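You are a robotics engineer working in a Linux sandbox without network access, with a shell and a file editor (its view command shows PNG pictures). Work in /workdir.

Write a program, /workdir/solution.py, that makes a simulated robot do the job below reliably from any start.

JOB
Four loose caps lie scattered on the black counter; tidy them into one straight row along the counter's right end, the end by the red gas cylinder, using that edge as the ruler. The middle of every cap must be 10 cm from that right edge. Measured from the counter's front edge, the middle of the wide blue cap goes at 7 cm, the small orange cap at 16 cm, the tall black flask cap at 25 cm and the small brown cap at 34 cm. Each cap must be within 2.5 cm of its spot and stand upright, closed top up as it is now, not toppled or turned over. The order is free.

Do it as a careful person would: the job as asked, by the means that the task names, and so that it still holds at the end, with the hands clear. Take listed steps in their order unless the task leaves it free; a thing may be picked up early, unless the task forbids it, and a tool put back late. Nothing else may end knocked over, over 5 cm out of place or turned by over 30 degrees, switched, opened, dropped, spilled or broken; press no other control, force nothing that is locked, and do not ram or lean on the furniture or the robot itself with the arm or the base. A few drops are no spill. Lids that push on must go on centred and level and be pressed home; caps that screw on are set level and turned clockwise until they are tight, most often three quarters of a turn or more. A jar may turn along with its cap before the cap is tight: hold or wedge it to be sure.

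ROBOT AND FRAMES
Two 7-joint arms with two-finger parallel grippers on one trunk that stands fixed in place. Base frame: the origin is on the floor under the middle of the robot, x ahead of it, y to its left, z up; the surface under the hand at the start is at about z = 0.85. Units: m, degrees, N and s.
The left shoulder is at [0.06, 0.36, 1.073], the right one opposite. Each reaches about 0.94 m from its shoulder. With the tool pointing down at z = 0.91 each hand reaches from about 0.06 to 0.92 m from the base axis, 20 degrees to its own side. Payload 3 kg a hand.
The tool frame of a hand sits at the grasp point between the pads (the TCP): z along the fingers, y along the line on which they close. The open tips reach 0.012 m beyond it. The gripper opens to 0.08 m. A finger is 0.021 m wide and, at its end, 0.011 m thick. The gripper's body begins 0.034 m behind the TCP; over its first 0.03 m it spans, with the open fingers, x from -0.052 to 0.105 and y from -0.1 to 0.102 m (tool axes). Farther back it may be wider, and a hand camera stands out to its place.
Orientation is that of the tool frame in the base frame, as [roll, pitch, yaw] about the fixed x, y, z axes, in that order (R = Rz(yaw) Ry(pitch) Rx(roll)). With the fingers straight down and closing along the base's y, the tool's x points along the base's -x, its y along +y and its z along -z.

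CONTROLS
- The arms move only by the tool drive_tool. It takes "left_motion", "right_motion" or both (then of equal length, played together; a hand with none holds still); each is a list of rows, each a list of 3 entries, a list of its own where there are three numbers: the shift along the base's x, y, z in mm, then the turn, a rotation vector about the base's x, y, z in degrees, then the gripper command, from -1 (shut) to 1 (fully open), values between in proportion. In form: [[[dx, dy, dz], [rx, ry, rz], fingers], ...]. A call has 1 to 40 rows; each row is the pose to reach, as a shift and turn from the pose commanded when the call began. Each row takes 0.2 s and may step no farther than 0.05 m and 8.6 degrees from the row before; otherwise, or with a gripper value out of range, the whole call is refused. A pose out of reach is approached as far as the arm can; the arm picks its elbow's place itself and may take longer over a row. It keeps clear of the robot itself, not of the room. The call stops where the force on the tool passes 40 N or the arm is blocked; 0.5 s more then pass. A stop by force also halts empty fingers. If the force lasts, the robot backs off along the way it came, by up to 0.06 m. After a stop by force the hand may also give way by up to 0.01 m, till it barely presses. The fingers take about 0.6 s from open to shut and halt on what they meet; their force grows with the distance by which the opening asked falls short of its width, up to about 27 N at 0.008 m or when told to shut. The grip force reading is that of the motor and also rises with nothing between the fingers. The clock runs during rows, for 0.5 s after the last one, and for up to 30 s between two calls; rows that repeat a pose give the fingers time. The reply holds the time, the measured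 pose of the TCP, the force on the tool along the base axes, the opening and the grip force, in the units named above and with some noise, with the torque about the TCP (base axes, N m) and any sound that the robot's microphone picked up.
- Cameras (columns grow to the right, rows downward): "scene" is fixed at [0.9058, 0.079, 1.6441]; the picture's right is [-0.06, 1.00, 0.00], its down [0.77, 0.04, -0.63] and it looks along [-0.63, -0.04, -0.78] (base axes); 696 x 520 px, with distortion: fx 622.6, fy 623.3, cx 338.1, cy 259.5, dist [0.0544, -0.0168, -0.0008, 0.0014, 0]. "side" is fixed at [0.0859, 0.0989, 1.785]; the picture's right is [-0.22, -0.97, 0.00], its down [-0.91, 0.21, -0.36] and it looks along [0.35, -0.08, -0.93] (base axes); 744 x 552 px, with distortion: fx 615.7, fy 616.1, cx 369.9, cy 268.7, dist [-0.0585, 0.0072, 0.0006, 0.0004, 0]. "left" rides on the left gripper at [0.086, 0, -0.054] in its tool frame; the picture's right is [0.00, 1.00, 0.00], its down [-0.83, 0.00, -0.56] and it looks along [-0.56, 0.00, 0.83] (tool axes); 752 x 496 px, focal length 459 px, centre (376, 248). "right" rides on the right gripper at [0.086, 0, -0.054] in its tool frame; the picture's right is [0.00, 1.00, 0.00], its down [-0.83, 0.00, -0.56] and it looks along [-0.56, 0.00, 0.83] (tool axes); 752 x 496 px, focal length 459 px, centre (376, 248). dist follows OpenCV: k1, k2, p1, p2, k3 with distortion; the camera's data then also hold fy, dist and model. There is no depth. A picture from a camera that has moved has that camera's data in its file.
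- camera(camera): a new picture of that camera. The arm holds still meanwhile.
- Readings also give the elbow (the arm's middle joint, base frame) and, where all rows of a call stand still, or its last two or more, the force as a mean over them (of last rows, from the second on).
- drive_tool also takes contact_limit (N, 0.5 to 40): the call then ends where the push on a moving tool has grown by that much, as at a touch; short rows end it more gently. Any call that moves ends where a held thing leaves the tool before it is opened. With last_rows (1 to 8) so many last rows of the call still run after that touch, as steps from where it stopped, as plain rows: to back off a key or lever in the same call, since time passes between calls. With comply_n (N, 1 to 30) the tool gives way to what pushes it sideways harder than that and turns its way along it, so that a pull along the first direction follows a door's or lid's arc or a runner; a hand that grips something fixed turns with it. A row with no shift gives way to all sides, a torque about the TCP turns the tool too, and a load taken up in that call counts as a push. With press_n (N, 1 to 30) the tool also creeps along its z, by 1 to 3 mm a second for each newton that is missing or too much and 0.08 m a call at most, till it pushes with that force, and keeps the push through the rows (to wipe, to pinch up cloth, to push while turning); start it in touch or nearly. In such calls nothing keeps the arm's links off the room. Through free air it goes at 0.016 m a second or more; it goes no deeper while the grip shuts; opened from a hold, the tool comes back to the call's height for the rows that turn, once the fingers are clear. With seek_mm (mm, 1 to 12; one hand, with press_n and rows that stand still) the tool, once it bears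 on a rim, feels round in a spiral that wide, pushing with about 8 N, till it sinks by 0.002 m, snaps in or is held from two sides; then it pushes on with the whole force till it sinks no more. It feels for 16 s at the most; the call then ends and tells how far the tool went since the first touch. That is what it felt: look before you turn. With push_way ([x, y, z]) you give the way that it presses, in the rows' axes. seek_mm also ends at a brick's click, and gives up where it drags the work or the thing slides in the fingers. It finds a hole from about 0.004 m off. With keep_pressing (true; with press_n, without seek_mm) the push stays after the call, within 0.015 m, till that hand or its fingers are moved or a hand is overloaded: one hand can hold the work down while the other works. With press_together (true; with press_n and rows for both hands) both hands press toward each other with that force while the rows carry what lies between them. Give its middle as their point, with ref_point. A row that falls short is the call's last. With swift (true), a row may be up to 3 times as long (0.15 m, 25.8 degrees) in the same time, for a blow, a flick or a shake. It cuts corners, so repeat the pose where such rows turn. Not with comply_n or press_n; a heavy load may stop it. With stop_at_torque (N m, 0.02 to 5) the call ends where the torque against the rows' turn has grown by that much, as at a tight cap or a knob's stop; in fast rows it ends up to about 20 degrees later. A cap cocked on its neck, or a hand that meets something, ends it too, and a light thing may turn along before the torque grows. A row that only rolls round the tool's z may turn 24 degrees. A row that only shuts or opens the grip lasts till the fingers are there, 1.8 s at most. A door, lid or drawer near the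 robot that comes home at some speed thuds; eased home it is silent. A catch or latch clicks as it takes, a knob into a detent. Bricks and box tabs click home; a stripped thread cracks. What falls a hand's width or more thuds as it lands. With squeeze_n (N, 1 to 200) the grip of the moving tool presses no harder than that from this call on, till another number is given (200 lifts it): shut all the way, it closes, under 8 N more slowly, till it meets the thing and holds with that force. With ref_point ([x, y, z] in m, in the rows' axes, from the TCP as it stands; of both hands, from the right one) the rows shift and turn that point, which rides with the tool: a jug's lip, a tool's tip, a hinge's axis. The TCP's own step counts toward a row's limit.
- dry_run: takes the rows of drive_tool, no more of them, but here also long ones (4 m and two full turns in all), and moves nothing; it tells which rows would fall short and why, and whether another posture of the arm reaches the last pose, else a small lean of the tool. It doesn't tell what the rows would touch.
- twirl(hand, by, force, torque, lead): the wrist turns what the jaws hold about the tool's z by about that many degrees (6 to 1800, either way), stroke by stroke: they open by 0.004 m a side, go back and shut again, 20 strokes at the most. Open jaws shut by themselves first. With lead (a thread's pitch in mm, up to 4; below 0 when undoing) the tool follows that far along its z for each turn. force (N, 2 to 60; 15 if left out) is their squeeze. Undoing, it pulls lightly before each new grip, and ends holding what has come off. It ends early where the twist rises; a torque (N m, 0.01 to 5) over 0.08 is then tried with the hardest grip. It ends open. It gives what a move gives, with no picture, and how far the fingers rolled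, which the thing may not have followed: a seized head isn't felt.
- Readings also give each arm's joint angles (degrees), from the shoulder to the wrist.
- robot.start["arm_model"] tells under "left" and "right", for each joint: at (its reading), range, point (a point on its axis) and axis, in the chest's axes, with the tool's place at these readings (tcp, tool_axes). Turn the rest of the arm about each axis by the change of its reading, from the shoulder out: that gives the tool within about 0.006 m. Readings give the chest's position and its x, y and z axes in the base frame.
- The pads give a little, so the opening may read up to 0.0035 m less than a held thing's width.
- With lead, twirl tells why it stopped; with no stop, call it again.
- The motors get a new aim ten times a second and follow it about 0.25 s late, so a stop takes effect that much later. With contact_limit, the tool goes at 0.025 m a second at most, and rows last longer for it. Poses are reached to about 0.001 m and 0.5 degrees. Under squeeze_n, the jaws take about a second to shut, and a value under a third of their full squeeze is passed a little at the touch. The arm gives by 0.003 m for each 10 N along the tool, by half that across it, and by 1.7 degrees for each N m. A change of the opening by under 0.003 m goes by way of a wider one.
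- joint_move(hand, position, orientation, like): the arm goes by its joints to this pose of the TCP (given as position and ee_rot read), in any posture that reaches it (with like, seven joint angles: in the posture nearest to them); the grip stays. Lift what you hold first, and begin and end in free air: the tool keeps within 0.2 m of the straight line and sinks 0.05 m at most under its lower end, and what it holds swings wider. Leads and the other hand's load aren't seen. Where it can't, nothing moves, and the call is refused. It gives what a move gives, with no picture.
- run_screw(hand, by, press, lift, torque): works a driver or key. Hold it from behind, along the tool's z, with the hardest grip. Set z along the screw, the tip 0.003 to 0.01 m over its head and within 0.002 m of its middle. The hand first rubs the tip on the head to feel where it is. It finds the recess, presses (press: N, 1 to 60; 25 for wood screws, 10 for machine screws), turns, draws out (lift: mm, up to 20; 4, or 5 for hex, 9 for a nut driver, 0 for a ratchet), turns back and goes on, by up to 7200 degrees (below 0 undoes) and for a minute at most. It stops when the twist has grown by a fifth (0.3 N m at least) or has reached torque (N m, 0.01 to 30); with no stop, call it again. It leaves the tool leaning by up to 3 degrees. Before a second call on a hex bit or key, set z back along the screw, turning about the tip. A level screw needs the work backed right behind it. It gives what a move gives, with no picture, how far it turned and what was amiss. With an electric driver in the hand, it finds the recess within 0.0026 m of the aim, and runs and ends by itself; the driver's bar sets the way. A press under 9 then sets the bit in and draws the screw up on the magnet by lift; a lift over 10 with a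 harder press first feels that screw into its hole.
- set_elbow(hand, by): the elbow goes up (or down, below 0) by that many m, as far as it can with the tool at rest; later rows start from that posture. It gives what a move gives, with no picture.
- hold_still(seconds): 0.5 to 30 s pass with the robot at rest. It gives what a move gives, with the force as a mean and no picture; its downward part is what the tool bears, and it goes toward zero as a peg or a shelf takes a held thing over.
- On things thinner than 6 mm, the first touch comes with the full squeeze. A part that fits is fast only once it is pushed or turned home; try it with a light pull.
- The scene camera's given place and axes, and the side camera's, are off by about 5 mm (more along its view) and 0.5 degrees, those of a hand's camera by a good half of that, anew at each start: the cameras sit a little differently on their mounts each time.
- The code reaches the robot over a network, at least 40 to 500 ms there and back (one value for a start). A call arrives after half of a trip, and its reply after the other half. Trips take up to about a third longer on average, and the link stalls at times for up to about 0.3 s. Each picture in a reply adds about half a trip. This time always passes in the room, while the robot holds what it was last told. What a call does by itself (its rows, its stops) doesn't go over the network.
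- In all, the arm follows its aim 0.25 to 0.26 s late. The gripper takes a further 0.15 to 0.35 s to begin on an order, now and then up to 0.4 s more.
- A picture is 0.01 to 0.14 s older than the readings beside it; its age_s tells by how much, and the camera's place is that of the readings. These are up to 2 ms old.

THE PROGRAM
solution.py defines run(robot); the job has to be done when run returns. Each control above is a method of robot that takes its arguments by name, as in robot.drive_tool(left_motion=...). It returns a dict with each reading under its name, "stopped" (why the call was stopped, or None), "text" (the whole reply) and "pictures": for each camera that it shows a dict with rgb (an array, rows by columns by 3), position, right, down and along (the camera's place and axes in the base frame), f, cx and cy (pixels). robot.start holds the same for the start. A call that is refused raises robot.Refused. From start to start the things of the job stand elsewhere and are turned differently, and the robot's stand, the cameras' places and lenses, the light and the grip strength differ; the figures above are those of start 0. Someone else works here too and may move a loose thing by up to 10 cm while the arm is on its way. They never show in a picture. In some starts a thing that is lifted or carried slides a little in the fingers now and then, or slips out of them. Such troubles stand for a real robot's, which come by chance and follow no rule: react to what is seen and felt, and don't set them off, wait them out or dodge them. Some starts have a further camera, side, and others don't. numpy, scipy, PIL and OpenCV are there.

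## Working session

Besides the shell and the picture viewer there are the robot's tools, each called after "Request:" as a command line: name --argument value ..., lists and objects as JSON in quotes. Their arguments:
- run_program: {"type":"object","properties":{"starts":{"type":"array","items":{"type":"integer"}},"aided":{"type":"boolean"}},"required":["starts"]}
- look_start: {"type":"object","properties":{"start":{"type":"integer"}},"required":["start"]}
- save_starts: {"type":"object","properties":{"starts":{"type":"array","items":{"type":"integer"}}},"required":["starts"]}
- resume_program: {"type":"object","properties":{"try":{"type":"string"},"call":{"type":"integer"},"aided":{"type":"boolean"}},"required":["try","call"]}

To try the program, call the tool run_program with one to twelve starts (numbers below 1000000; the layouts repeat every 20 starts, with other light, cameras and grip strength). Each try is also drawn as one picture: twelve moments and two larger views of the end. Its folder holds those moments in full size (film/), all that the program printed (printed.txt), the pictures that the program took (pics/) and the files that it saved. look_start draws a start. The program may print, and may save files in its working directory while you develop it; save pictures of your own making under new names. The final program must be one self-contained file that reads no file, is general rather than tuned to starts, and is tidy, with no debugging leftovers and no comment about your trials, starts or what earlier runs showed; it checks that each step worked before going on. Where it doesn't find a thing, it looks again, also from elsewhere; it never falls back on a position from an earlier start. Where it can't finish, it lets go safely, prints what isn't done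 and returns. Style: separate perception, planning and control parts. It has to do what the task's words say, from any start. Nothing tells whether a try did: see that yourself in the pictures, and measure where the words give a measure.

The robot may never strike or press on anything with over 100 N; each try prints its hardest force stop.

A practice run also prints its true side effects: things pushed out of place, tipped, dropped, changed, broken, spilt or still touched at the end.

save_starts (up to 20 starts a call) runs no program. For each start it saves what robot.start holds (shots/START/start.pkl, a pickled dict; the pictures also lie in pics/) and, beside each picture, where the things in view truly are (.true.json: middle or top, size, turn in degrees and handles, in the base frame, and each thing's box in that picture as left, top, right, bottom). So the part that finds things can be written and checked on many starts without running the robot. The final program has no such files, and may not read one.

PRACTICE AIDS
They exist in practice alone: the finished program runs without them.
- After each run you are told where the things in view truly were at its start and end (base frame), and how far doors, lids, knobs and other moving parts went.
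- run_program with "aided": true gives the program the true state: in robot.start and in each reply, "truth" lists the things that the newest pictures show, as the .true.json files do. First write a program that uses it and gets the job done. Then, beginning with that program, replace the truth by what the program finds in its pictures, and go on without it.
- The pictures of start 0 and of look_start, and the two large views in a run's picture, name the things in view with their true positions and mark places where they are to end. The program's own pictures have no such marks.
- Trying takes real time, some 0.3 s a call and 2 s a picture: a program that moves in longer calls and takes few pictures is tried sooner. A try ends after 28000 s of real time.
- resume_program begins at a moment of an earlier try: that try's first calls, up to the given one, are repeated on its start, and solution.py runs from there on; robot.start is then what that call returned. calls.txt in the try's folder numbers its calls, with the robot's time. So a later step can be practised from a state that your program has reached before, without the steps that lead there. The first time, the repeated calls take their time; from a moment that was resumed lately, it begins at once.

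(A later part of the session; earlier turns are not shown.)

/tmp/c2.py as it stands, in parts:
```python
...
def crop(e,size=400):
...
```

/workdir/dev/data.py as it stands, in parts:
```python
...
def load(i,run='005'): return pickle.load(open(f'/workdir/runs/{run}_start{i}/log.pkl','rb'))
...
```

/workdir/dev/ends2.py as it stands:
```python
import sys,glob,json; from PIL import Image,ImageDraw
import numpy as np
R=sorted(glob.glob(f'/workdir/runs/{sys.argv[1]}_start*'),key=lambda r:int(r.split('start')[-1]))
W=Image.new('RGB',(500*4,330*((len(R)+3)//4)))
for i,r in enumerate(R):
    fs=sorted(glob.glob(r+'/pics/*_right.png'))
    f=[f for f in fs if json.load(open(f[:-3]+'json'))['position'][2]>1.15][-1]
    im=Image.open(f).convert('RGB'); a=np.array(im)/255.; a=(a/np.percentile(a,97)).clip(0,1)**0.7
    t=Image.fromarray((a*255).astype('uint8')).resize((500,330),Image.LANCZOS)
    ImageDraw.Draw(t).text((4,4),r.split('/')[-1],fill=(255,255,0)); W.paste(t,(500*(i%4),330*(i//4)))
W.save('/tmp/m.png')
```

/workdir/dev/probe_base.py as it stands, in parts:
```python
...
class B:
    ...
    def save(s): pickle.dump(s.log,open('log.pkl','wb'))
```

Request:
run_program --starts '[20012,21033,22054,23075,24096,25117,26138,27159,28164,29170,30185,31200]'

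```text
start 20012: the program ran to its end; ended at 539 s after 176 calls; force stops 0; side effects: none; picture: runs/023_start20012/film.png
truly, at the start (base frame, m): lid middle [0.45, -0.01, 0.859], turned -90.0 degrees; right counter end top [0.45, -0.07, 0.85], turned -90.0 degrees; flask cup middle [0.32, 0.13, 0.883], turned -90.0 degrees; lid middle [0.33, 0.24, 0.859], turned -90.0 degrees; lid middle [0.34, 0.01, 0.863], turned -90.0 degrees; right pan support middle [0.615, 0.229, 0.953], turned -92.0 degrees; right burner knob middle [0.437, 0.247, 0.906], turned to 0.0 degrees (shut 0.0, open 165.0); gas stove middle [0.609, 0.356, 0.906], turned -92.0 degrees; left pan support middle [0.623, 0.499, 0.953], turned -92.0 degrees; left burner knob middle [0.445, 0.516, 0.906], turned to 0.0 degrees (shut 0.0, open 165.0); gas hose middle [0.729, -0.239, 0.743]
truly, at the end (base frame, m): lid middle [0.592, -0.1, 0.859], turned -110.0 degrees; right counter end top [0.45, -0.07, 0.85], turned -90.0 degrees; flask cup middle [0.502, -0.1, 0.883], turned 101.0 degrees; lid middle [0.411, -0.1, 0.859], turned -140.0 degrees; lid middle [0.322, -0.1, 0.863], turned -90.0 degrees; right burner knob middle [0.437, 0.247, 0.906], turned to 0.0 degrees (shut 0.0, open 165.0); right pan support middle [0.615, 0.229, 0.953], turned -92.0 degrees; left burner knob middle [0.445, 0.516, 0.906], turned to 0.0 degrees (shut 0.0, open 165.0); gas hose middle [0.729, -0.239, 0.743]
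truly, parts that move: right burner knob turns from 0 (shut) to 165 (open) degrees: 0 at the start, 0 to 0 on the way, 0 at the end; left burner knob turns from 0 (shut) to 165 (open) degrees: 0 at the start, 0 to 0 on the way, 0 at the end; right pantry cupboard door turns from 0 (shut) to 108 (open) degrees: 0 at the start, 0 to 0 on the way, 0 at the end
the black cap slipped or was stopped on the way
done: all four caps stand in the row

start 21033: the program ran to its end; ended at 353 s after 124 calls; force stops 0; side effects: none; picture: runs/023_start21033/film.png
truly, at the start (base frame, m): lid middle [0.5, -0.01, 0.859], turned -90.0 degrees; right counter end top [0.5, -0.07, 0.85], turned -90.0 degrees; flask cup middle [0.37, 0.13, 0.883], turned -90.0 degrees; lid middle [0.38, 0.24, 0.859], turned -90.0 degrees; lid middle [0.39, 0.01, 0.863], turned -90.0 degrees; right burner knob middle [0.487, 0.247, 0.906], turned to 0.0 degrees (shut 0.0, open 165.0); right pan support middle [0.665, 0.229, 0.953], turned -92.0 degrees; gas stove middle [0.659, 0.356, 0.906], turned -92.0 degrees; left pan support middle [0.673, 0.499, 0.953], turned -92.0 degrees; gas hose middle [0.779, -0.239, 0.743]
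truly, at the end (base frame, m): lid middle [0.639, -0.101, 0.859], turned -120.0 degrees; right counter end top [0.5, -0.07, 0.85], turned -90.0 degrees; flask cup middle [0.55, -0.1, 0.883], turned -90.0 degrees; lid middle [0.461, -0.1, 0.859], turned -140.0 degrees; lid middle [0.369, -0.1, 0.863], turned -90.0 degrees; right burner knob middle [0.487, 0.247, 0.906], turned to 0.0 degrees (shut 0.0, open 165.0); right pan support middle [0.665, 0.229, 0.953], turned -92.0 degrees; marble mortar middle [0.453, 0.75, 0.877], turned -90.0 degrees; gas hose middle [0.779, -0.239, 0.743]; marble pestle middle [0.485, 0.689, 0.865], turned -134.0 degrees; cardamom pod middle [0.458, 0.766, 0.87], turned 112.0 degrees
truly, parts that move: right burner knob turns from 0 (shut) to 165 (open) degrees: 0 at the start, 0 to 0 on the way, 0 at the end; right pantry cupboard door turns from 0 (shut) to 108 (open) degrees: 0 at the start, 0 to 0 on the way, 0 at the end; gas regulator switch turns from 0 (shut) to 90 (open) degrees: 90 at the start, 90 to 90 on the way, 90 at the end
done: all four caps stand in the row

start 22054: the program ran to its end; ended at 354 s after 124 calls; force stops 0; side effects: none; picture: runs/023_start22054/film.png
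truly, at the start (base frame, m): lid middle [0.5, 0.04, 0.859], turned -90.0 degrees; right counter end top [0.5, -0.02, 0.85], turned -90.0 degrees; flask cup middle [0.37, 0.18, 0.883], turned -90.0 degrees; lid middle [0.38, 0.29, 0.859], turned -90.0 degrees; lid middle [0.39, 0.06, 0.863], turned -90.0 degrees; right burner knob middle [0.487, 0.297, 0.906], turned to 0.0 degrees (shut 0.0, open 165.0); right pan support middle [0.665, 0.279, 0.953], turned -92.0 degrees; gas stove middle [0.659, 0.406, 0.906], turned -92.0 degrees; left burner knob middle [0.495, 0.567, 0.906], turned to 0.0 degrees (shut 0.0, open 165.0); left pan support middle [0.673, 0.549, 0.953], turned -92.0 degrees
truly, at the end (base frame, m): lid middle [0.643, -0.049, 0.859], turned -130.0 degrees; right counter end top [0.5, -0.02, 0.85], turned -90.0 degrees; flask cup middle [0.554, -0.05, 0.883], turned -90.0 degrees; lid middle [0.464, -0.05, 0.859], turned -140.0 degrees; lid middle [0.375, -0.05, 0.863], turned -90.0 degrees; right burner knob middle [0.487, 0.297, 0.906], turned to 0.0 degrees (shut 0.0, open 165.0); right pan support middle [0.665, 0.279, 0.953], turned -92.0 degrees; left burner knob middle [0.495, 0.567, 0.906], turned to 0.0 degrees (shut 0.0, open 165.0); gas hose middle [0.779, -0.188, 0.743]
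truly, parts that move: right burner knob turns from 0 (shut) to 165 (open) degrees: 0 at the start, 0 to 0 on the way, 0 at the end; left burner knob turns from 0 (shut) to 165 (open) degrees: 0 at the start, 0 to 0 on the way, 0 at the end; right pantry cupboard door turns from 0 (shut) to 108 (open) degrees: 0 at the start, 0 to 0 on the way, 0 at the end; gas regulator switch turns from 0 (shut) to 90 (open) degrees: 90 at the start, 90 to 90 on the way, 90 at the end
done: all four caps stand in the row

start 23075: the program ran to its end; ended at 486 s after 172 calls; force stops 0; side effects: none; picture: runs/023_start23075/film.png
truly, at the start (base frame, m): lid middle [0.45, 0.04, 0.859], turned -90.0 degrees; right counter end top [0.45, -0.02, 0.85], turned -90.0 degrees; flask cup middle [0.32, 0.18, 0.883], turned -90.0 degrees; lid middle [0.33, 0.29, 0.859], turned -90.0 degrees; lid middle [0.34, 0.06, 0.863], turned -90.0 degrees; right pan support middle [0.615, 0.279, 0.953], turned -92.0 degrees; gas stove middle [0.609, 0.406, 0.906], turned -92.0 degrees; right burner knob middle [0.437, 0.297, 0.906], turned to 0.0 degrees (shut 0.0, open 165.0); left pan support middle [0.623, 0.549, 0.953], turned -92.0 degrees; gas hose middle [0.729, -0.189, 0.743]
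truly, at the end (base frame, m): lid middle [0.592, -0.049, 0.859], turned -100.0 degrees; right counter end top [0.45, -0.02, 0.85], turned -90.0 degrees; flask cup middle [0.501, -0.049, 0.883], turned -49.0 degrees; lid middle [0.415, -0.052, 0.859], turned -147.0 degrees; lid middle [0.322, -0.049, 0.863], turned -90.0 degrees; right burner knob middle [0.437, 0.297, 0.906], turned to 0.0 degrees (shut 0.0, open 165.0); right pan support middle [0.615, 0.279, 0.953], turned -92.0 degrees; gas hose middle [0.729, -0.189, 0.743]
truly, parts that move: right burner knob turns from 0 (shut) to 165 (open) degrees: 0 at the start, 0 to 0 on the way, 0 at the end; left burner knob turns from 0 (shut) to 165 (open) degrees: 0 at the start, 0 to 0 on the way, 0 at the end; right pantry cupboard door turns from 0 (shut) to 108 (open) degrees: 0 at the start, 0 to 0 on the way, 0 at the end; gas regulator switch turns from 0 (shut) to 90 (open) degrees: 90 at the start, 90 to 90 on the way, 90 at the end
the black cap slipped or was stopped on the way
the black cap slipped or was stopped on the way
the orange cap slipped or was stopped on the way
done: all four caps stand in the row

start 24096: the program ran to its end; ended at 397 s after 147 calls; force stops 0; side effects: none; picture: runs/023_start24096/film.png
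truly, at the start (base frame, m): lid middle [0.45, -0.01, 0.859], turned -90.0 degrees; right counter end top [0.45, -0.07, 0.85], turned -90.0 degrees; flask cup middle [0.32, 0.13, 0.883], turned -90.0 degrees; lid middle [0.33, 0.24, 0.859], turned -90.0 degrees; lid middle [0.34, 0.01, 0.863], turned -90.0 degrees; right pan support middle [0.615, 0.229, 0.953], turned -92.0 degrees; right burner knob middle [0.437, 0.247, 0.906], turned to 0.0 degrees (shut 0.0, open 165.0); gas stove middle [0.609, 0.356, 0.906], turned -92.0 degrees; left pan support middle [0.623, 0.499, 0.953], turned -92.0 degrees; gas hose middle [0.729, -0.239, 0.743]; left burner knob middle [0.445, 0.516, 0.906], turned to 0.0 degrees (shut 0.0, open 165.0)
truly, at the end (base frame, m): lid middle [0.591, -0.1, 0.859], turned -90.0 degrees; right counter end top [0.45, -0.07, 0.85], turned -90.0 degrees; flask cup middle [0.503, -0.1, 0.883], turned -90.0 degrees; lid middle [0.412, -0.1, 0.859], turned -123.0 degrees; lid middle [0.322, -0.1, 0.863], turned -90.0 degrees; right burner knob middle [0.437, 0.247, 0.906], turned to 0.0 degrees (shut 0.0, open 165.0); right pan support middle [0.615, 0.229, 0.953], turned -92.0 degrees; left burner knob middle [0.445, 0.516, 0.906], turned to 0.0 degrees (shut 0.0, open 165.0); gas hose middle [0.729, -0.239, 0.743]
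truly, parts that move: right burner knob turns from 0 (shut) to 165 (open) degrees: 0 at the start, 0 to 0 on the way, 0 at the end; left burner knob turns from 0 (shut) to 165 (open) degrees: 0 at the start, 0 to 0 on the way, 0 at the end; gas regulator switch turns from 0 (shut) to 90 (open) degrees: 90 at the start, 90 to 90 on the way, 90 at the end
the orange cap slipped or was stopped on the way
done: all four caps stand in the row

start 25117: the program ran to its end; ended at 389 s after 149 calls; force stops 0; side effects: none; picture: runs/023_start25117/film.png
truly, at the start (base frame, m): lid middle [0.45, -0.06, 0.859], turned -90.0 degrees; right counter end top [0.45, -0.12, 0.85], turned -90.0 degrees; flask cup middle [0.32, 0.08, 0.883], turned -90.0 degrees; lid middle [0.33, 0.19, 0.859], turned -90.0 degrees; lid middle [0.34, -0.04, 0.863], turned -90.0 degrees; right pan support middle [0.615, 0.179, 0.953], turned -92.0 degrees; right burner knob middle [0.437, 0.197, 0.906], turned to 0.0 degrees (shut 0.0, open 165.0); gas stove middle [0.609, 0.306, 0.906], turned -92.0 degrees; left pan support middle [0.623, 0.449, 0.953], turned -92.0 degrees; gas hose middle [0.729, -0.289, 0.743]; left burner knob middle [0.445, 0.466, 0.906], turned to 0.0 degrees (shut 0.0, open 165.0)
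truly, at the end (base frame, m): lid middle [0.591, -0.152, 0.859], turned -90.0 degrees; right counter end top [0.45, -0.12, 0.85], turned -90.0 degrees; flask cup middle [0.5, -0.149, 0.883], turned -96.0 degrees; lid middle [0.412, -0.15, 0.859], turned -140.0 degrees; lid middle [0.321, -0.152, 0.863], turned -90.0 degrees; right burner knob middle [0.437, 0.197, 0.906], turned to 0.0 degrees (shut 0.0, open 165.0); right pan support middle [0.615, 0.179, 0.953], turned -92.0 degrees; marble mortar middle [0.403, 0.7, 0.877], turned -90.0 degrees; left burner knob middle [0.445, 0.466, 0.906], turned to 0.0 degrees (shut 0.0, open 165.0); marble pestle middle [0.435, 0.639, 0.865], turned -134.0 degrees; gas hose middle [0.729, -0.289, 0.743]
truly, parts that move: right burner knob turns from 0 (shut) to 165 (open) degrees: 0 at the start, 0 to 0 on the way, 0 at the end; left burner knob turns from 0 (shut) to 165 (open) degrees: 0 at the start, 0 to 0 on the way, 0 at the end; right pantry cupboard door turns from 0 (shut) to 108 (open) degrees: 0 at the start, 0 to 0 on the way, 0 at the end; gas regulator switch turns from 0 (shut) to 90 (open) degrees: 90 at the start, 90 to 90 on the way, 90 at the end
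the black cap slipped or was stopped on the way
the black cap slipped or was stopped on the way
done: all four caps stand in the row

start 26138: the program ran to its end; ended at 344 s after 128 calls; force stops 0; side effects: none; picture: runs/023_start26138/film.png
truly, at the start (base frame, m): lid middle [0.55, -0.01, 0.859], turned -90.0 degrees; right counter end top [0.55, -0.07, 0.85], turned -90.0 degrees; flask cup middle [0.42, 0.13, 0.883], turned -90.0 degrees; lid middle [0.43, 0.24, 0.859], turned -90.0 degrees; lid middle [0.44, 0.01, 0.863], turned -90.0 degrees; right burner knob middle [0.537, 0.247, 0.906], turned to 0.0 degrees (shut 0.0, open 165.0); right pan support middle [0.715, 0.229, 0.953], turned -92.0 degrees; gas stove middle [0.709, 0.355, 0.906], turned -92.0 degrees; left burner knob middle [0.545, 0.516, 0.906], turned to 0.0 degrees (shut 0.0, open 165.0); left pan support middle [0.723, 0.499, 0.953], turned -92.0 degrees; gas hose middle [0.829, -0.239, 0.743]
truly, at the end (base frame, m): lid middle [0.689, -0.1, 0.859], turned -100.0 degrees; right counter end top [0.55, -0.07, 0.85], turned -90.0 degrees; flask cup middle [0.599, -0.1, 0.883], turned -91.0 degrees; lid middle [0.508, -0.1, 0.859], turned -140.0 degrees; lid middle [0.418, -0.1, 0.863], turned -90.0 degrees; right burner knob middle [0.537, 0.247, 0.906], turned to 0.0 degrees (shut 0.0, open 165.0); right pan support middle [0.715, 0.229, 0.953], turned -92.0 degrees; gas hose middle [0.829, -0.239, 0.743]; left burner knob middle [0.545, 0.516, 0.906], turned to 0.0 degrees (shut 0.0, open 165.0)
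truly, parts that move: right burner knob turns from 0 (shut) to 165 (open) degrees: 0 at the start, 0 to 0 on the way, 0 at the end; left burner knob turns from 0 (shut) to 165 (open) degrees: 0 at the start, 0 to 0 on the way, 0 at the end; right pantry cupboard door turns from 0 (shut) to 108 (open) degrees: 0 at the start, 0 to 0 on the way, 0 at the end
done: all four caps stand in the row

start 27159: the program ran to its end; ended at 384 s after 128 calls; force stops 0; side effects: none; picture: runs/023_start27159/film.png
truly, at the start (base frame, m): lid middle [0.45, 0.04, 0.859], turned -90.0 degrees; right counter end top [0.45, -0.02, 0.85], turned -90.0 degrees; flask cup middle [0.32, 0.18, 0.883], turned -90.0 degrees; lid middle [0.33, 0.29, 0.859], turned -90.0 degrees; lid middle [0.34, 0.06, 0.863], turned -90.0 degrees; right pan support middle [0.615, 0.279, 0.953], turned -92.0 degrees; right burner knob middle [0.437, 0.297, 0.906], turned to 0.0 degrees (shut 0.0, open 165.0); gas stove middle [0.609, 0.406, 0.906], turned -92.0 degrees; gas hose middle [0.729, -0.189, 0.743]; left pan support middle [0.623, 0.549, 0.953], turned -92.0 degrees; left burner knob middle [0.445, 0.566, 0.906], turned to 0.0 degrees (shut 0.0, open 165.0)
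truly, at the end (base frame, m): lid middle [0.591, -0.05, 0.859], turned -120.0 degrees; right counter end top [0.45, -0.02, 0.85], turned -90.0 degrees; flask cup middle [0.501, -0.05, 0.883], turned -90.0 degrees; lid middle [0.411, -0.05, 0.859], turned -140.0 degrees; lid middle [0.322, -0.051, 0.863], turned -90.0 degrees; right pan support middle [0.615, 0.279, 0.953], turned -92.0 degrees; right burner knob middle [0.437, 0.297, 0.906], turned to 0.0 degrees (shut 0.0, open 165.0); gas hose middle [0.729, -0.189, 0.743]; left burner knob middle [0.445, 0.566, 0.906], turned to 0.0 degrees (shut 0.0, open 165.0)
truly, parts that move: right burner knob turns from 0 (shut) to 165 (open) degrees: 0 at the start, 0 to 0 on the way, 0 at the end; left burner knob turns from 0 (shut) to 165 (open) degrees: 0 at the start, 0 to 0 on the way, 0 at the end; right pantry cupboard door turns from 0 (shut) to 108 (open) degrees: 0 at the start, 0 to 0 on the way, 0 at the end; gas regulator switch turns from 0 (shut) to 90 (open) degrees: 90 at the start, 90 to 90 on the way, 90 at the end
done: all four caps stand in the row

start 28164: the program ran to its end; ended at 356 s after 124 calls; force stops 0; side effects: none; picture: runs/023_start28164/film.png
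truly, at the start (base frame, m): lid middle [0.55, -0.06, 0.859], turned -90.0 degrees; right counter end top [0.55, -0.12, 0.85], turned -90.0 degrees; flask cup middle [0.42, 0.08, 0.883], turned -90.0 degrees; lid middle [0.43, 0.19, 0.859], turned -90.0 degrees; lid middle [0.44, -0.04, 0.863], turned -90.0 degrees; right burner knob middle [0.537, 0.197, 0.906], turned to 0.0 degrees (shut 0.0, open 165.0); right pan support middle [0.715, 0.179, 0.953], turned -92.0 degrees; gas stove middle [0.709, 0.306, 0.906], turned -92.0 degrees; left burner knob middle [0.545, 0.467, 0.906], turned to 0.0 degrees (shut 0.0, open 165.0); left pan support middle [0.723, 0.449, 0.953], turned -92.0 degrees
truly, at the end (base frame, m): lid middle [0.691, -0.153, 0.859], turned -91.0 degrees; right counter end top [0.55, -0.12, 0.85], turned -90.0 degrees; flask cup middle [0.599, -0.151, 0.883], turned -90.0 degrees; lid middle [0.51, -0.15, 0.859], turned -140.0 degrees; lid middle [0.42, -0.149, 0.863], turned -91.0 degrees; right burner knob middle [0.537, 0.197, 0.906], turned to 0.0 degrees (shut 0.0, open 165.0); right pan support middle [0.715, 0.179, 0.953], turned -92.0 degrees; gas hose middle [0.829, -0.288, 0.743]; marble mortar middle [0.503, 0.7, 0.877], turned -90.0 degrees
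truly, parts that move: right burner knob turns from 0 (shut) to 165 (open) degrees: 0 at the start, 0 to 0 on the way, 0 at the end; left burner knob turns from 0 (shut) to 165 (open) degrees: 0 at the start, 0 to 0 on the way, 0 at the end
done: all four caps stand in the row

start 29170: the program ran to its end; ended at 378 s after 123 calls; force stops 0; side effects: none; picture: runs/023_start29170/film.png
truly, at the start (base frame, m): lid middle [0.55, -0.06, 0.859], turned -90.0 degrees; right counter end top [0.55, -0.12, 0.85], turned -90.0 degrees; flask cup middle [0.42, 0.08, 0.883], turned -90.0 degrees; lid middle [0.43, 0.19, 0.859], turned -90.0 degrees; lid middle [0.44, -0.04, 0.863], turned -90.0 degrees; right burner knob middle [0.537, 0.197, 0.906], turned to 0.0 degrees (shut 0.0, open 165.0); right pan support middle [0.715, 0.179, 0.953], turned -92.0 degrees; gas stove middle [0.709, 0.305, 0.906], turned -92.0 degrees; left burner knob middle [0.545, 0.466, 0.906], turned to 0.0 degrees (shut 0.0, open 165.0); left pan support middle [0.723, 0.449, 0.953], turned -92.0 degrees
truly, at the end (base frame, m): lid middle [0.688, -0.149, 0.859], turned -91.0 degrees; right counter end top [0.55, -0.12, 0.85], turned -90.0 degrees; flask cup middle [0.6, -0.149, 0.883], turned -90.0 degrees; lid middle [0.51, -0.148, 0.859], turned -140.0 degrees; lid middle [0.42, -0.149, 0.863], turned -90.0 degrees; right burner knob middle [0.537, 0.197, 0.906], turned to 0.0 degrees (shut 0.0, open 165.0); right pan support middle [0.715, 0.179, 0.953], turned -92.0 degrees; gas hose middle [0.829, -0.289, 0.743]; marble mortar middle [0.503, 0.7, 0.877], turned -90.0 degrees
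truly, parts that move: right burner knob turns from 0 (shut) to 165 (open) degrees: 0 at the start, 0 to 0 on the way, 0 at the end; left burner knob turns from 0 (shut) to 165 (open) degrees: 0 at the start, 0 to 0 on the way, 0 at the end; gas regulator switch turns from 0 (shut) to 90 (open) degrees: 90 at the start, 90 to 90 on the way, 90 at the end
done: all four caps stand in the row

start 30185: the program ran to its end; ended at 387 s after 149 calls; force stops 0; side effects: none; picture: runs/023_start30185/film.png
truly, at the start (base frame, m): lid middle [0.55, -0.01, 0.859], turned -90.0 degrees; right counter end top [0.55, -0.07, 0.85], turned -90.0 degrees; flask cup middle [0.42, 0.13, 0.883], turned -90.0 degrees; lid middle [0.43, 0.24, 0.859], turned -90.0 degrees; lid middle [0.44, 0.01, 0.863], turned -90.0 degrees; right burner knob middle [0.537, 0.247, 0.906], turned to 0.0 degrees (shut 0.0, open 165.0); right pan support middle [0.715, 0.229, 0.953], turned -92.0 degrees; gas stove middle [0.709, 0.355, 0.906], turned -92.0 degrees; left pan support middle [0.723, 0.499, 0.953], turned -92.0 degrees; left burner knob middle [0.545, 0.516, 0.906], turned to 0.0 degrees (shut 0.0, open 165.0)
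truly, at the end (base frame, m): lid middle [0.69, -0.099, 0.859], turned -100.0 degrees; right counter end top [0.55, -0.07, 0.85], turned -90.0 degrees; flask cup middle [0.601, -0.099, 0.883], turned -90.0 degrees; lid middle [0.51, -0.1, 0.859], turned -177.0 degrees; lid middle [0.42, -0.1, 0.863], turned -90.0 degrees; right burner knob middle [0.537, 0.247, 0.906], turned to 0.0 degrees (shut 0.0, open 165.0); right pan support middle [0.715, 0.229, 0.953], turned -92.0 degrees; gas hose middle [0.829, -0.239, 0.743]; left burner knob middle [0.545, 0.516, 0.906], turned to 0.0 degrees (shut 0.0, open 165.0)
truly, parts that move: right burner knob turns from 0 (shut) to 165 (open) degrees: 0 at the start, 0 to 0 on the way, 0 at the end; left burner knob turns from 0 (shut) to 165 (open) degrees: 0 at the start, 0 to 0 on the way, 0 at the end; right pantry cupboard door turns from 0 (shut) to 108 (open) degrees: 0 at the start, 0 to 0 on the way, 0 at the end; gas regulator switch turns from 0 (shut) to 90 (open) degrees: 90 at the start, 90 to 90 on the way, 90 at the end
the orange cap slipped or was stopped on the way
done: all four caps stand in the row

start 31200: the program ran to its end; ended at 591 s after 208 calls; force stops 0; side effects: none; picture: runs/023_start31200/film.png
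truly, at the start (base frame, m): lid middle [0.45, 0.04, 0.859], turned -90.0 degrees; right counter end top [0.45, -0.02, 0.85], turned -90.0 degrees; flask cup middle [0.32, 0.18, 0.883], turned -90.0 degrees; lid middle [0.33, 0.29, 0.859], turned -90.0 degrees; lid middle [0.34, 0.06, 0.863], turned -90.0 degrees; right burner knob middle [0.437, 0.297, 0.906], turned to 0.0 degrees (shut 0.0, open 165.0); right pan support middle [0.615, 0.279, 0.953], turned -92.0 degrees; gas stove middle [0.609, 0.406, 0.906], turned -92.0 degrees; left pan support middle [0.623, 0.549, 0.953], turned -92.0 degrees; gas hose middle [0.729, -0.189, 0.743]; left burner knob middle [0.445, 0.566, 0.906], turned to 0.0 degrees (shut 0.0, open 165.0)
truly, at the end (base frame, m): lid middle [0.592, -0.051, 0.859], turned -100.0 degrees; right counter end top [0.45, -0.02, 0.85], turned -90.0 degrees; flask cup middle [0.502, -0.05, 0.883], turned -134.0 degrees; lid middle [0.412, -0.042, 0.859], turned -101.0 degrees; lid middle [0.322, -0.05, 0.863], turned -90.0 degrees; right burner knob middle [0.437, 0.297, 0.906], turned to 0.0 degrees (shut 0.0, open 165.0); left burner knob middle [0.445, 0.566, 0.906], turned to 0.0 degrees (shut 0.0, open 165.0); right pan support middle [0.615, 0.279, 0.953], turned -92.0 degrees; gas hose middle [0.729, -0.189, 0.743]
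truly, parts that move: right burner knob turns from 0 (shut) to 165 (open) degrees: 0 at the start, 0 to 0 on the way, 0 at the end; left burner knob turns from 0 (shut) to 165 (open) degrees: 0 at the start, 0 to 0 on the way, 0 at the end; right pantry cupboard door turns from 0 (shut) to 108 (open) degrees: 0 at the start, 0 to 0 on the way, 0 at the end; gas regulator switch turns from 0 (shut) to 90 (open) degrees: 90 at the start, 90 to 90 on the way, 90 at the end
the black cap slipped or was stopped on the way
the black cap touched down too early and was taken back
the orange cap slipped or was stopped on the way
the orange cap slipped or was stopped on the way
done: all four caps stand in the row
```

```bash
cd /workdir && python dev/ends2.py 023
```

```text
(no output)
```

View /tmp/m.png

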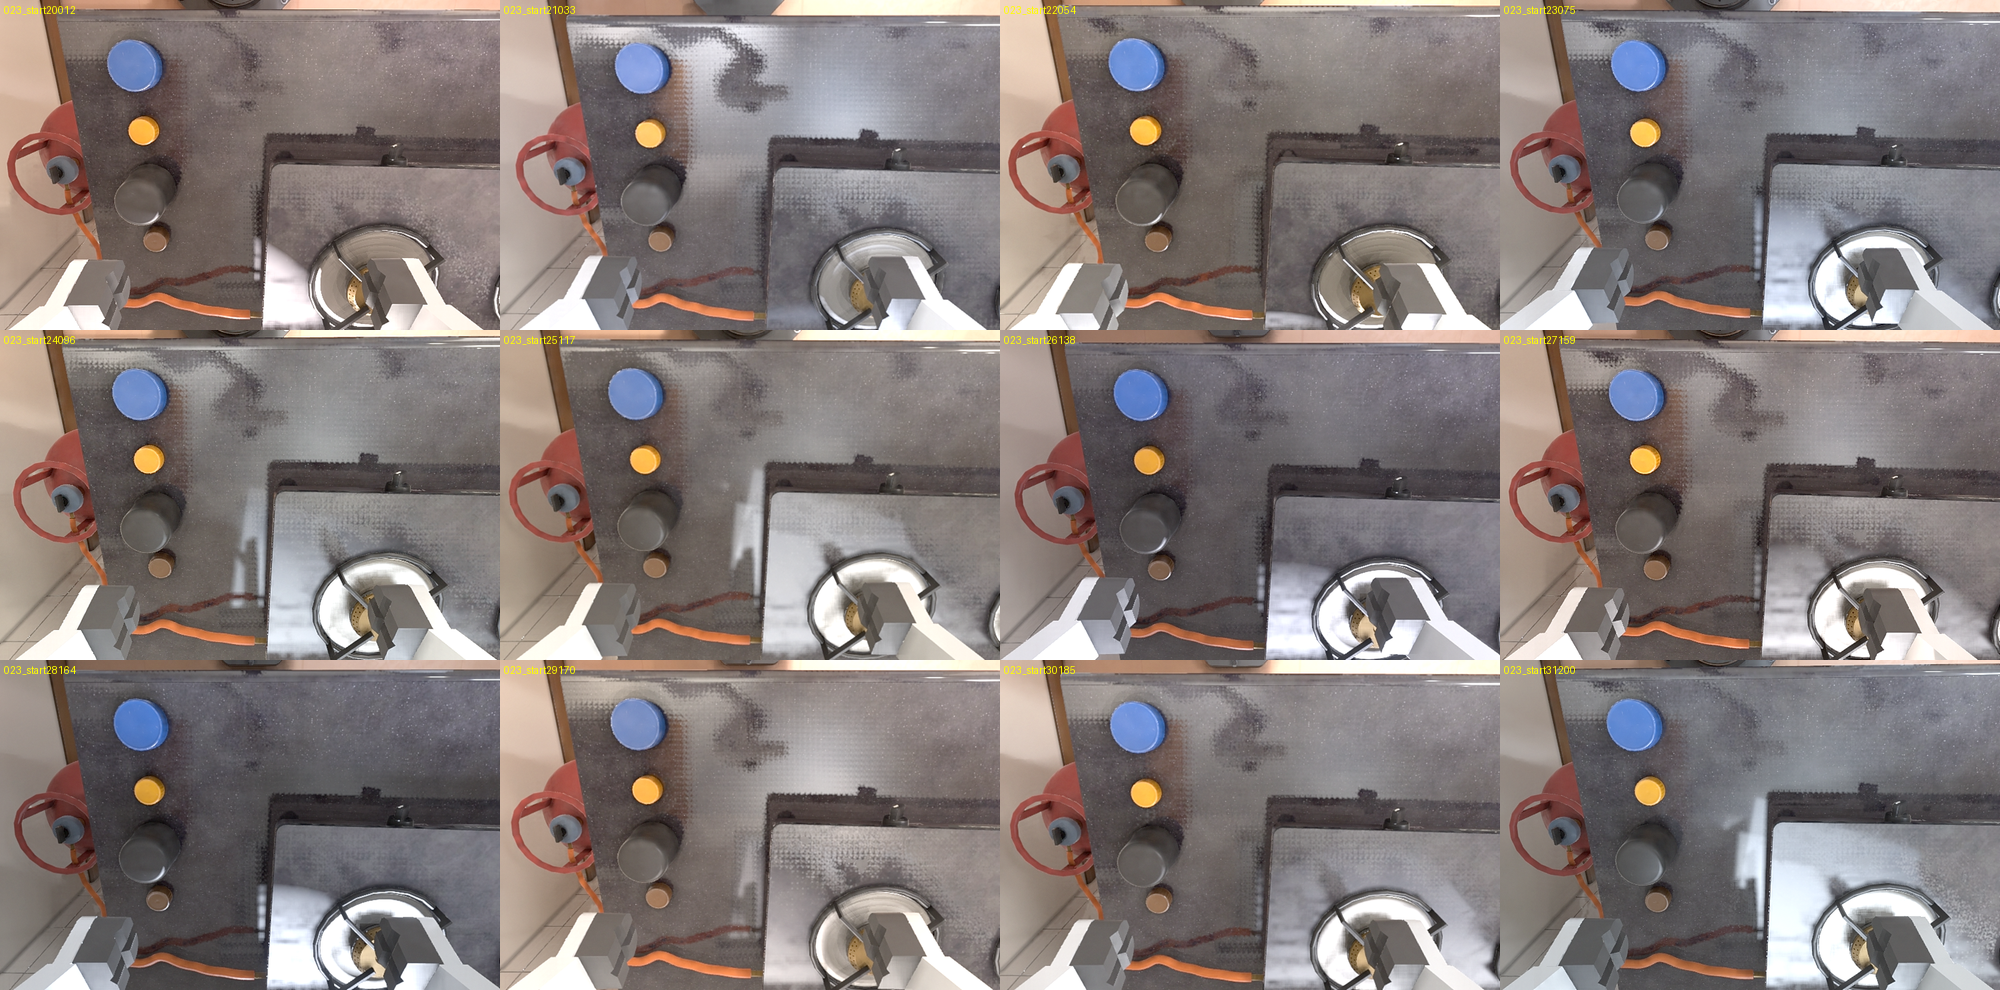

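Request:
run_program --starts '[40001,41022,42043,43066,44087,45108,46129,47151]'

```text
start 40001: the program ran to its end; ended at 335 s after 124 calls; force stops 0; side effects: none; picture: runs/024_start40001/film.png
truly, at the start (base frame, m): lid middle [0.5, 0.04, 0.859], turned -90.0 degrees; right counter end top [0.5, -0.02, 0.85], turned -90.0 degrees; flask cup middle [0.37, 0.18, 0.883], turned -90.0 degrees; lid middle [0.38, 0.29, 0.859], turned -90.0 degrees; lid middle [0.39, 0.06, 0.863], turned -90.0 degrees; right pan support middle [0.665, 0.279, 0.953], turned -92.0 degrees; right burner knob middle [0.487, 0.297, 0.906], turned to 0.0 degrees (shut 0.0, open 165.0); gas stove middle [0.659, 0.406, 0.906], turned -92.0 degrees; left pan support middle [0.673, 0.549, 0.953], turned -92.0 degrees; left burner knob middle [0.495, 0.567, 0.906], turned to 0.0 degrees (shut 0.0, open 165.0); gas hose middle [0.779, -0.188, 0.743]
truly, at the end (base frame, m): lid middle [0.643, -0.05, 0.859], turned -130.0 degrees; right counter end top [0.5, -0.02, 0.85], turned -90.0 degrees; flask cup middle [0.553, -0.05, 0.883], turned -90.0 degrees; lid middle [0.462, -0.05, 0.859], turned -90.0 degrees; lid middle [0.371, -0.05, 0.863], turned -90.0 degrees; right burner knob middle [0.487, 0.297, 0.906], turned to 0.0 degrees (shut 0.0, open 165.0); right pan support middle [0.665, 0.279, 0.953], turned -92.0 degrees; left burner knob middle [0.495, 0.567, 0.906], turned to 0.0 degrees (shut 0.0, open 165.0); gas hose middle [0.779, -0.188, 0.743]
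truly, parts that move: right burner knob turns from 0 (shut) to 165 (open) degrees: 0 at the start, 0 to 0 on the way, 0 at the end; left burner knob turns from 0 (shut) to 165 (open) degrees: 0 at the start, 0 to 0 on the way, 0 at the end; right pantry cupboard door turns from 0 (shut) to 108 (open) degrees: 0 at the start, 0 to 0 on the way, 0 at the end; gas regulator switch turns from 0 (shut) to 90 (open) degrees: 90 at the start, 90 to 90 on the way, 90 at the end
done: all four caps stand in the row

start 41022: the program ran to its end; ended at 550 s after 189 calls; force stops 0; side effects: none; picture: runs/024_start41022/film.png
truly, at the start (base frame, m): lid middle [0.5, -0.01, 0.859], turned -90.0 degrees; right counter end top [0.5, -0.07, 0.85], turned -90.0 degrees; flask cup middle [0.37, 0.13, 0.883], turned -90.0 degrees; lid middle [0.38, 0.24, 0.859], turned -90.0 degrees; lid middle [0.39, 0.01, 0.863], turned -90.0 degrees; right pan support middle [0.665, 0.229, 0.953], turned -92.0 degrees; right burner knob middle [0.487, 0.247, 0.906], turned to 0.0 degrees (shut 0.0, open 165.0); gas stove middle [0.659, 0.356, 0.906], turned -92.0 degrees; left pan support middle [0.673, 0.499, 0.953], turned -92.0 degrees
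truly, at the end (base frame, m): lid middle [0.642, -0.098, 0.859], turned -131.0 degrees; right counter end top [0.5, -0.07, 0.85], turned -90.0 degrees; flask cup middle [0.551, -0.098, 0.883], turned -90.0 degrees; lid middle [0.461, -0.098, 0.859], turned -104.0 degrees; lid middle [0.372, -0.099, 0.863], turned -94.0 degrees; right burner knob middle [0.487, 0.247, 0.906], turned to 0.0 degrees (shut 0.0, open 165.0); right pan support middle [0.665, 0.229, 0.953], turned -92.0 degrees; gas hose middle [0.779, -0.238, 0.743]
truly, parts that move: right burner knob turns from 0 (shut) to 165 (open) degrees: 0 at the start, 0 to 0 on the way, 0 at the end; right pantry cupboard door turns from 0 (shut) to 108 (open) degrees: 0 at the start, 0 to 0 on the way, 0 at the end; gas regulator switch turns from 0 (shut) to 90 (open) degrees: 90 at the start, 90 to 90 on the way, 90 at the end
the blue cap slipped or was stopped on the way
the orange cap slipped or was stopped on the way
done: all four caps stand in the row

start 42043: the program ran to its end; ended at 351 s after 127 calls; force stops 0; side effects: none; picture: runs/024_start42043/film.png
truly, at the start (base frame, m): lid middle [0.5, -0.01, 0.859], turned -90.0 degrees; right counter end top [0.5, -0.07, 0.85], turned -90.0 degrees; flask cup middle [0.37, 0.13, 0.883], turned -90.0 degrees; lid middle [0.38, 0.24, 0.859], turned -90.0 degrees; lid middle [0.39, 0.01, 0.863], turned -90.0 degrees; right pan support middle [0.665, 0.229, 0.953], turned -92.0 degrees; gas stove middle [0.659, 0.356, 0.906], turned -92.0 degrees; right burner knob middle [0.487, 0.247, 0.906], turned to 0.0 degrees (shut 0.0, open 165.0); left pan support middle [0.673, 0.499, 0.953], turned -92.0 degrees
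truly, at the end (base frame, m): lid middle [0.638, -0.101, 0.859], turned -120.0 degrees; right counter end top [0.5, -0.07, 0.85], turned -90.0 degrees; flask cup middle [0.55, -0.101, 0.883], turned -90.0 degrees; lid middle [0.461, -0.1, 0.859], turned -150.0 degrees; lid middle [0.37, -0.1, 0.863], turned -91.0 degrees; right burner knob middle [0.487, 0.247, 0.906], turned to 0.0 degrees (shut 0.0, open 165.0); right pan support middle [0.665, 0.229, 0.953], turned -92.0 degrees; gas hose middle [0.779, -0.238, 0.743]
truly, parts that move: right burner knob turns from 0 (shut) to 165 (open) degrees: 0 at the start, 0 to 0 on the way, 0 at the end
done: all four caps stand in the row

start 43066: the program ran to its end; ended at 419 s after 149 calls; force stops 0; side effects: none; picture: runs/024_start43066/film.png
truly, at the start (base frame, m): lid middle [0.5, -0.01, 0.859], turned -90.0 degrees; right counter end top [0.5, -0.07, 0.85], turned -90.0 degrees; flask cup middle [0.37, 0.13, 0.883], turned -90.0 degrees; lid middle [0.38, 0.24, 0.859], turned -90.0 degrees; lid middle [0.39, 0.01, 0.863], turned -90.0 degrees; right burner knob middle [0.487, 0.247, 0.906], turned to 0.0 degrees (shut 0.0, open 165.0); right pan support middle [0.665, 0.229, 0.953], turned -92.0 degrees; gas stove middle [0.659, 0.356, 0.906], turned -92.0 degrees; left pan support middle [0.673, 0.499, 0.953], turned -92.0 degrees
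truly, at the end (base frame, m): lid middle [0.64, -0.1, 0.859], turned -130.0 degrees; right counter end top [0.5, -0.07, 0.85], turned -90.0 degrees; flask cup middle [0.549, -0.1, 0.883], turned -90.0 degrees; lid middle [0.46, -0.099, 0.859], turned 166.0 degrees; lid middle [0.37, -0.099, 0.863], turned -90.0 degrees; right burner knob middle [0.487, 0.247, 0.906], turned to 0.0 degrees (shut 0.0, open 165.0); right pan support middle [0.665, 0.229, 0.953], turned -92.0 degrees; marble mortar middle [0.453, 0.75, 0.877], turned -90.0 degrees; gas hose middle [0.779, -0.238, 0.743]; marble pestle middle [0.485, 0.69, 0.865], turned -134.0 degrees
truly, parts that move: right burner knob turns from 0 (shut) to 165 (open) degrees: 0 at the start, 0 to 0 on the way, 0 at the end; right pantry cupboard door turns from 0 (shut) to 108 (open) degrees: 0 at the start, 0 to 0 on the way, 0 at the end; gas regulator switch turns from 0 (shut) to 90 (open) degrees: 90 at the start, 90 to 90 on the way, 90 at the end
the orange cap slipped or was stopped on the way
done: all four caps stand in the row

start 44087: the program ran to its end; ended at 351 s after 126 calls; force stops 0; side effects: none; picture: runs/024_start44087/film.png
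truly, at the start (base frame, m): lid middle [0.5, 0.04, 0.859], turned -90.0 degrees; right counter end top [0.5, -0.02, 0.85], turned -90.0 degrees; flask cup middle [0.37, 0.18, 0.883], turned -90.0 degrees; lid middle [0.38, 0.29, 0.859], turned -90.0 degrees; lid middle [0.39, 0.06, 0.863], turned -90.0 degrees; right pan support middle [0.665, 0.279, 0.953], turned -92.0 degrees; right burner knob middle [0.487, 0.297, 0.906], turned to 0.0 degrees (shut 0.0, open 165.0); gas stove middle [0.659, 0.406, 0.906], turned -92.0 degrees; left pan support middle [0.673, 0.549, 0.953], turned -92.0 degrees; left burner knob middle [0.495, 0.566, 0.906], turned to 0.0 degrees (shut 0.0, open 165.0)
truly, at the end (base frame, m): lid middle [0.641, -0.049, 0.859], turned -130.0 degrees; right counter end top [0.5, -0.02, 0.85], turned -90.0 degrees; flask cup middle [0.552, -0.05, 0.883], turned -90.0 degrees; lid middle [0.463, -0.049, 0.859], turned -141.0 degrees; lid middle [0.372, -0.051, 0.863], turned -90.0 degrees; right burner knob middle [0.487, 0.297, 0.906], turned to 0.0 degrees (shut 0.0, open 165.0); right pan support middle [0.665, 0.279, 0.953], turned -92.0 degrees; left burner knob middle [0.495, 0.566, 0.906], turned to 0.0 degrees (shut 0.0, open 165.0); gas hose middle [0.779, -0.189, 0.743]
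truly, parts that move: right burner knob turns from 0 (shut) to 165 (open) degrees: 0 at the start, 0 to 0 on the way, 0 at the end; left burner knob turns from 0 (shut) to 165 (open) degrees: 0 at the start, 0 to 0 on the way, 0 at the end; gas regulator switch turns from 0 (shut) to 90 (open) degrees: 90 at the start, 90 to 90 on the way, 90 at the end
done: all four caps stand in the row

start 45108: the program ran to its end; ended at 380 s after 129 calls; force stops 0; side effects: none; picture: runs/024_start45108/film.png
truly, at the start (base frame, m): lid middle [0.5, 0.04, 0.859], turned -90.0 degrees; right counter end top [0.5, -0.02, 0.85], turned -90.0 degrees; flask cup middle [0.37, 0.18, 0.883], turned -90.0 degrees; lid middle [0.38, 0.29, 0.859], turned -90.0 degrees; lid middle [0.39, 0.06, 0.863], turned -90.0 degrees; right pan support middle [0.665, 0.279, 0.953], turned -92.0 degrees; right burner knob middle [0.487, 0.297, 0.906], turned to 0.0 degrees (shut 0.0, open 165.0); gas stove middle [0.659, 0.406, 0.906], turned -92.0 degrees; left pan support middle [0.673, 0.549, 0.953], turned -92.0 degrees
truly, at the end (base frame, m): lid middle [0.642, -0.05, 0.859], turned -130.0 degrees; right counter end top [0.5, -0.02, 0.85], turned -90.0 degrees; flask cup middle [0.553, -0.048, 0.883], turned -90.0 degrees; lid middle [0.463, -0.05, 0.859], turned -140.0 degrees; lid middle [0.372, -0.049, 0.863], turned -90.0 degrees; right pan support middle [0.665, 0.279, 0.953], turned -92.0 degrees; right burner knob middle [0.487, 0.297, 0.906], turned to 0.0 degrees (shut 0.0, open 165.0); gas hose middle [0.779, -0.189, 0.743]
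truly, parts that move: right burner knob turns from 0 (shut) to 165 (open) degrees: 0 at the start, 0 to 0 on the way, 0 at the end; right pantry cupboard door turns from 0 (shut) to 108 (open) degrees: 0 at the start, 0 to 0 on the way, 0 at the end
done: all four caps stand in the row

start 46129: the program ran to its end; ended at 345 s after 123 calls; force stops 0; side effects: none; picture: runs/024_start46129/film.png
truly, at the start (base frame, m): lid middle [0.5, -0.06, 0.859], turned -90.0 degrees; right counter end top [0.5, -0.12, 0.85], turned -90.0 degrees; flask cup middle [0.37, 0.08, 0.883], turned -90.0 degrees; lid middle [0.38, 0.19, 0.859], turned -90.0 degrees; lid middle [0.39, -0.04, 0.863], turned -90.0 degrees; right burner knob middle [0.487, 0.197, 0.906], turned to 0.0 degrees (shut 0.0, open 165.0); right pan support middle [0.665, 0.179, 0.953], turned -92.0 degrees; gas stove middle [0.659, 0.306, 0.906], turned -92.0 degrees; left pan support middle [0.673, 0.449, 0.953], turned -92.0 degrees
truly, at the end (base frame, m): lid middle [0.643, -0.151, 0.859], turned -87.0 degrees; right counter end top [0.5, -0.12, 0.85], turned -90.0 degrees; flask cup middle [0.552, -0.148, 0.883], turned -90.0 degrees; lid middle [0.459, -0.15, 0.859], turned -141.0 degrees; lid middle [0.37, -0.149, 0.863], turned -90.0 degrees; right burner knob middle [0.487, 0.197, 0.906], turned to 0.0 degrees (shut 0.0, open 165.0); right pan support middle [0.665, 0.179, 0.953], turned -92.0 degrees; marble mortar middle [0.453, 0.7, 0.877], turned -90.0 degrees; cardamom pod middle [0.458, 0.716, 0.87], turned 112.0 degrees; gas hose middle [0.779, -0.289, 0.743]
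truly, parts that move: right burner knob turns from 0 (shut) to 165 (open) degrees: 0 at the start, 0 to 0 on the way, 0 at the end; left burner knob turns from 0 (shut) to 165 (open) degrees: 0 at the start, 0 to 0 on the way, 0 at the end; right pantry cupboard door turns from 0 (shut) to 108 (open) degrees: 0 at the start, 0 to 0 on the way, 0 at the end
the brown cap slipped or was stopped on the way
done: all four caps stand in the row

start 47151: the program ran to its end; ended at 329 s after 122 calls; force stops 0; side effects: none; picture: runs/024_start47151/film.png
truly, at the start (base frame, m): lid middle [0.55, -0.06, 0.859], turned -90.0 degrees; right counter end top [0.55, -0.12, 0.85], turned -90.0 degrees; flask cup middle [0.42, 0.08, 0.883], turned -90.0 degrees; lid middle [0.43, 0.19, 0.859], turned -90.0 degrees; lid middle [0.44, -0.04, 0.863], turned -90.0 degrees; right pan support middle [0.715, 0.179, 0.953], turned -92.0 degrees; gas stove middle [0.709, 0.305, 0.906], turned -92.0 degrees; right burner knob middle [0.537, 0.197, 0.906], turned to 0.0 degrees (shut 0.0, open 165.0); left pan support middle [0.723, 0.449, 0.953], turned -92.0 degrees; left burner knob middle [0.545, 0.466, 0.906], turned to 0.0 degrees (shut 0.0, open 165.0)
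truly, at the end (base frame, m): lid middle [0.689, -0.151, 0.859], turned -90.0 degrees; right counter end top [0.55, -0.12, 0.85], turned -90.0 degrees; flask cup middle [0.602, -0.148, 0.883], turned -90.0 degrees; lid middle [0.51, -0.149, 0.859], turned -90.0 degrees; lid middle [0.42, -0.15, 0.863], turned -90.0 degrees; right burner knob middle [0.537, 0.197, 0.906], turned to 0.0 degrees (shut 0.0, open 165.0); right pan support middle [0.715, 0.179, 0.953], turned -92.0 degrees; gas hose middle [0.829, -0.289, 0.743]; marble mortar middle [0.503, 0.7, 0.877], turned -90.0 degrees
truly, parts that move: right burner knob turns from 0 (shut) to 165 (open) degrees: 0 at the start, 0 to 0 on the way, 0 at the end; left burner knob turns from 0 (shut) to 165 (open) degrees: 0 at the start, 0 to 0 on the way, 0 at the end; gas regulator switch turns from 0 (shut) to 90 (open) degrees: 90 at the start, 90 to 90 on the way, 90 at the end
done: all four caps stand in the row
```

```bash
cd /workdir && python dev/ends2.py 024 && python - <<'EOF'
import glob,json,numpy as np
from PIL import Image,ImageDraw
R=['023_start20012','023_start31200','024_start41022']
rows=[]
for r in R:
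    fs=sorted(glob.glob(f'/workdir/runs/{r}/pics/*_right.png'))[6:]
    p0=np.array(json.load(open(fs[0][:-3]+'json'))['position'])
    rows.append([f for f in fs if np.linalg.norm(np.array(json.load(open(f[:-3]+'json'))['position'])-p0)<0.02])
W=Image.new('RGB',(250*max(map(len,rows)),250*3))
for j,fs in enumerate(rows):
    for i,f in enumerate(fs):
        a=np.array(Image.open(f).convert('RGB').crop((100,0,560,460)))/255.; a=(a/np.percentile(a,97)).clip(0,1)**0.7
        t=Image.fromarray((a*255).astype('uint8')).resize((250,250),Image.LANCZOS)
        ImageDraw.Draw(t).text((4,4),R[j][9:]+' '+f[-13:-10],fill=(255,255,0)); W.paste(t,(250*i,250*j))
W.save('/tmp/m2.png')
EOF
cat runs/02[34]_*/printed.txt | sort | uniq -c; grep -l "slipped\|touched" runs/02[34]_*/printed.txt | wc -l; cmp solution.py runs/024_start47151/solution.py && echo identical; grep -n "open(\|truth\|pickle\|print(" solution.py
```

```text
     20 done: all four caps stand in the row
      6 the black cap slipped or was stopped on the way
      1 the black cap touched down too early and was taken back
      1 the blue cap slipped or was stopped on the way
      1 the brown cap slipped or was stopped on the way
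      7 the orange cap slipped or was stopped on the way
9
identical
1094:        print(f"the {cap.name} cap {what}")
1254:            print(f"not done: the {cap.name} cap isn't known to stand at its place")
1256:            print("done: all four caps stand in the row")
1264:        print(f"stopped by {type(problem).__name__}: {problem}")
```

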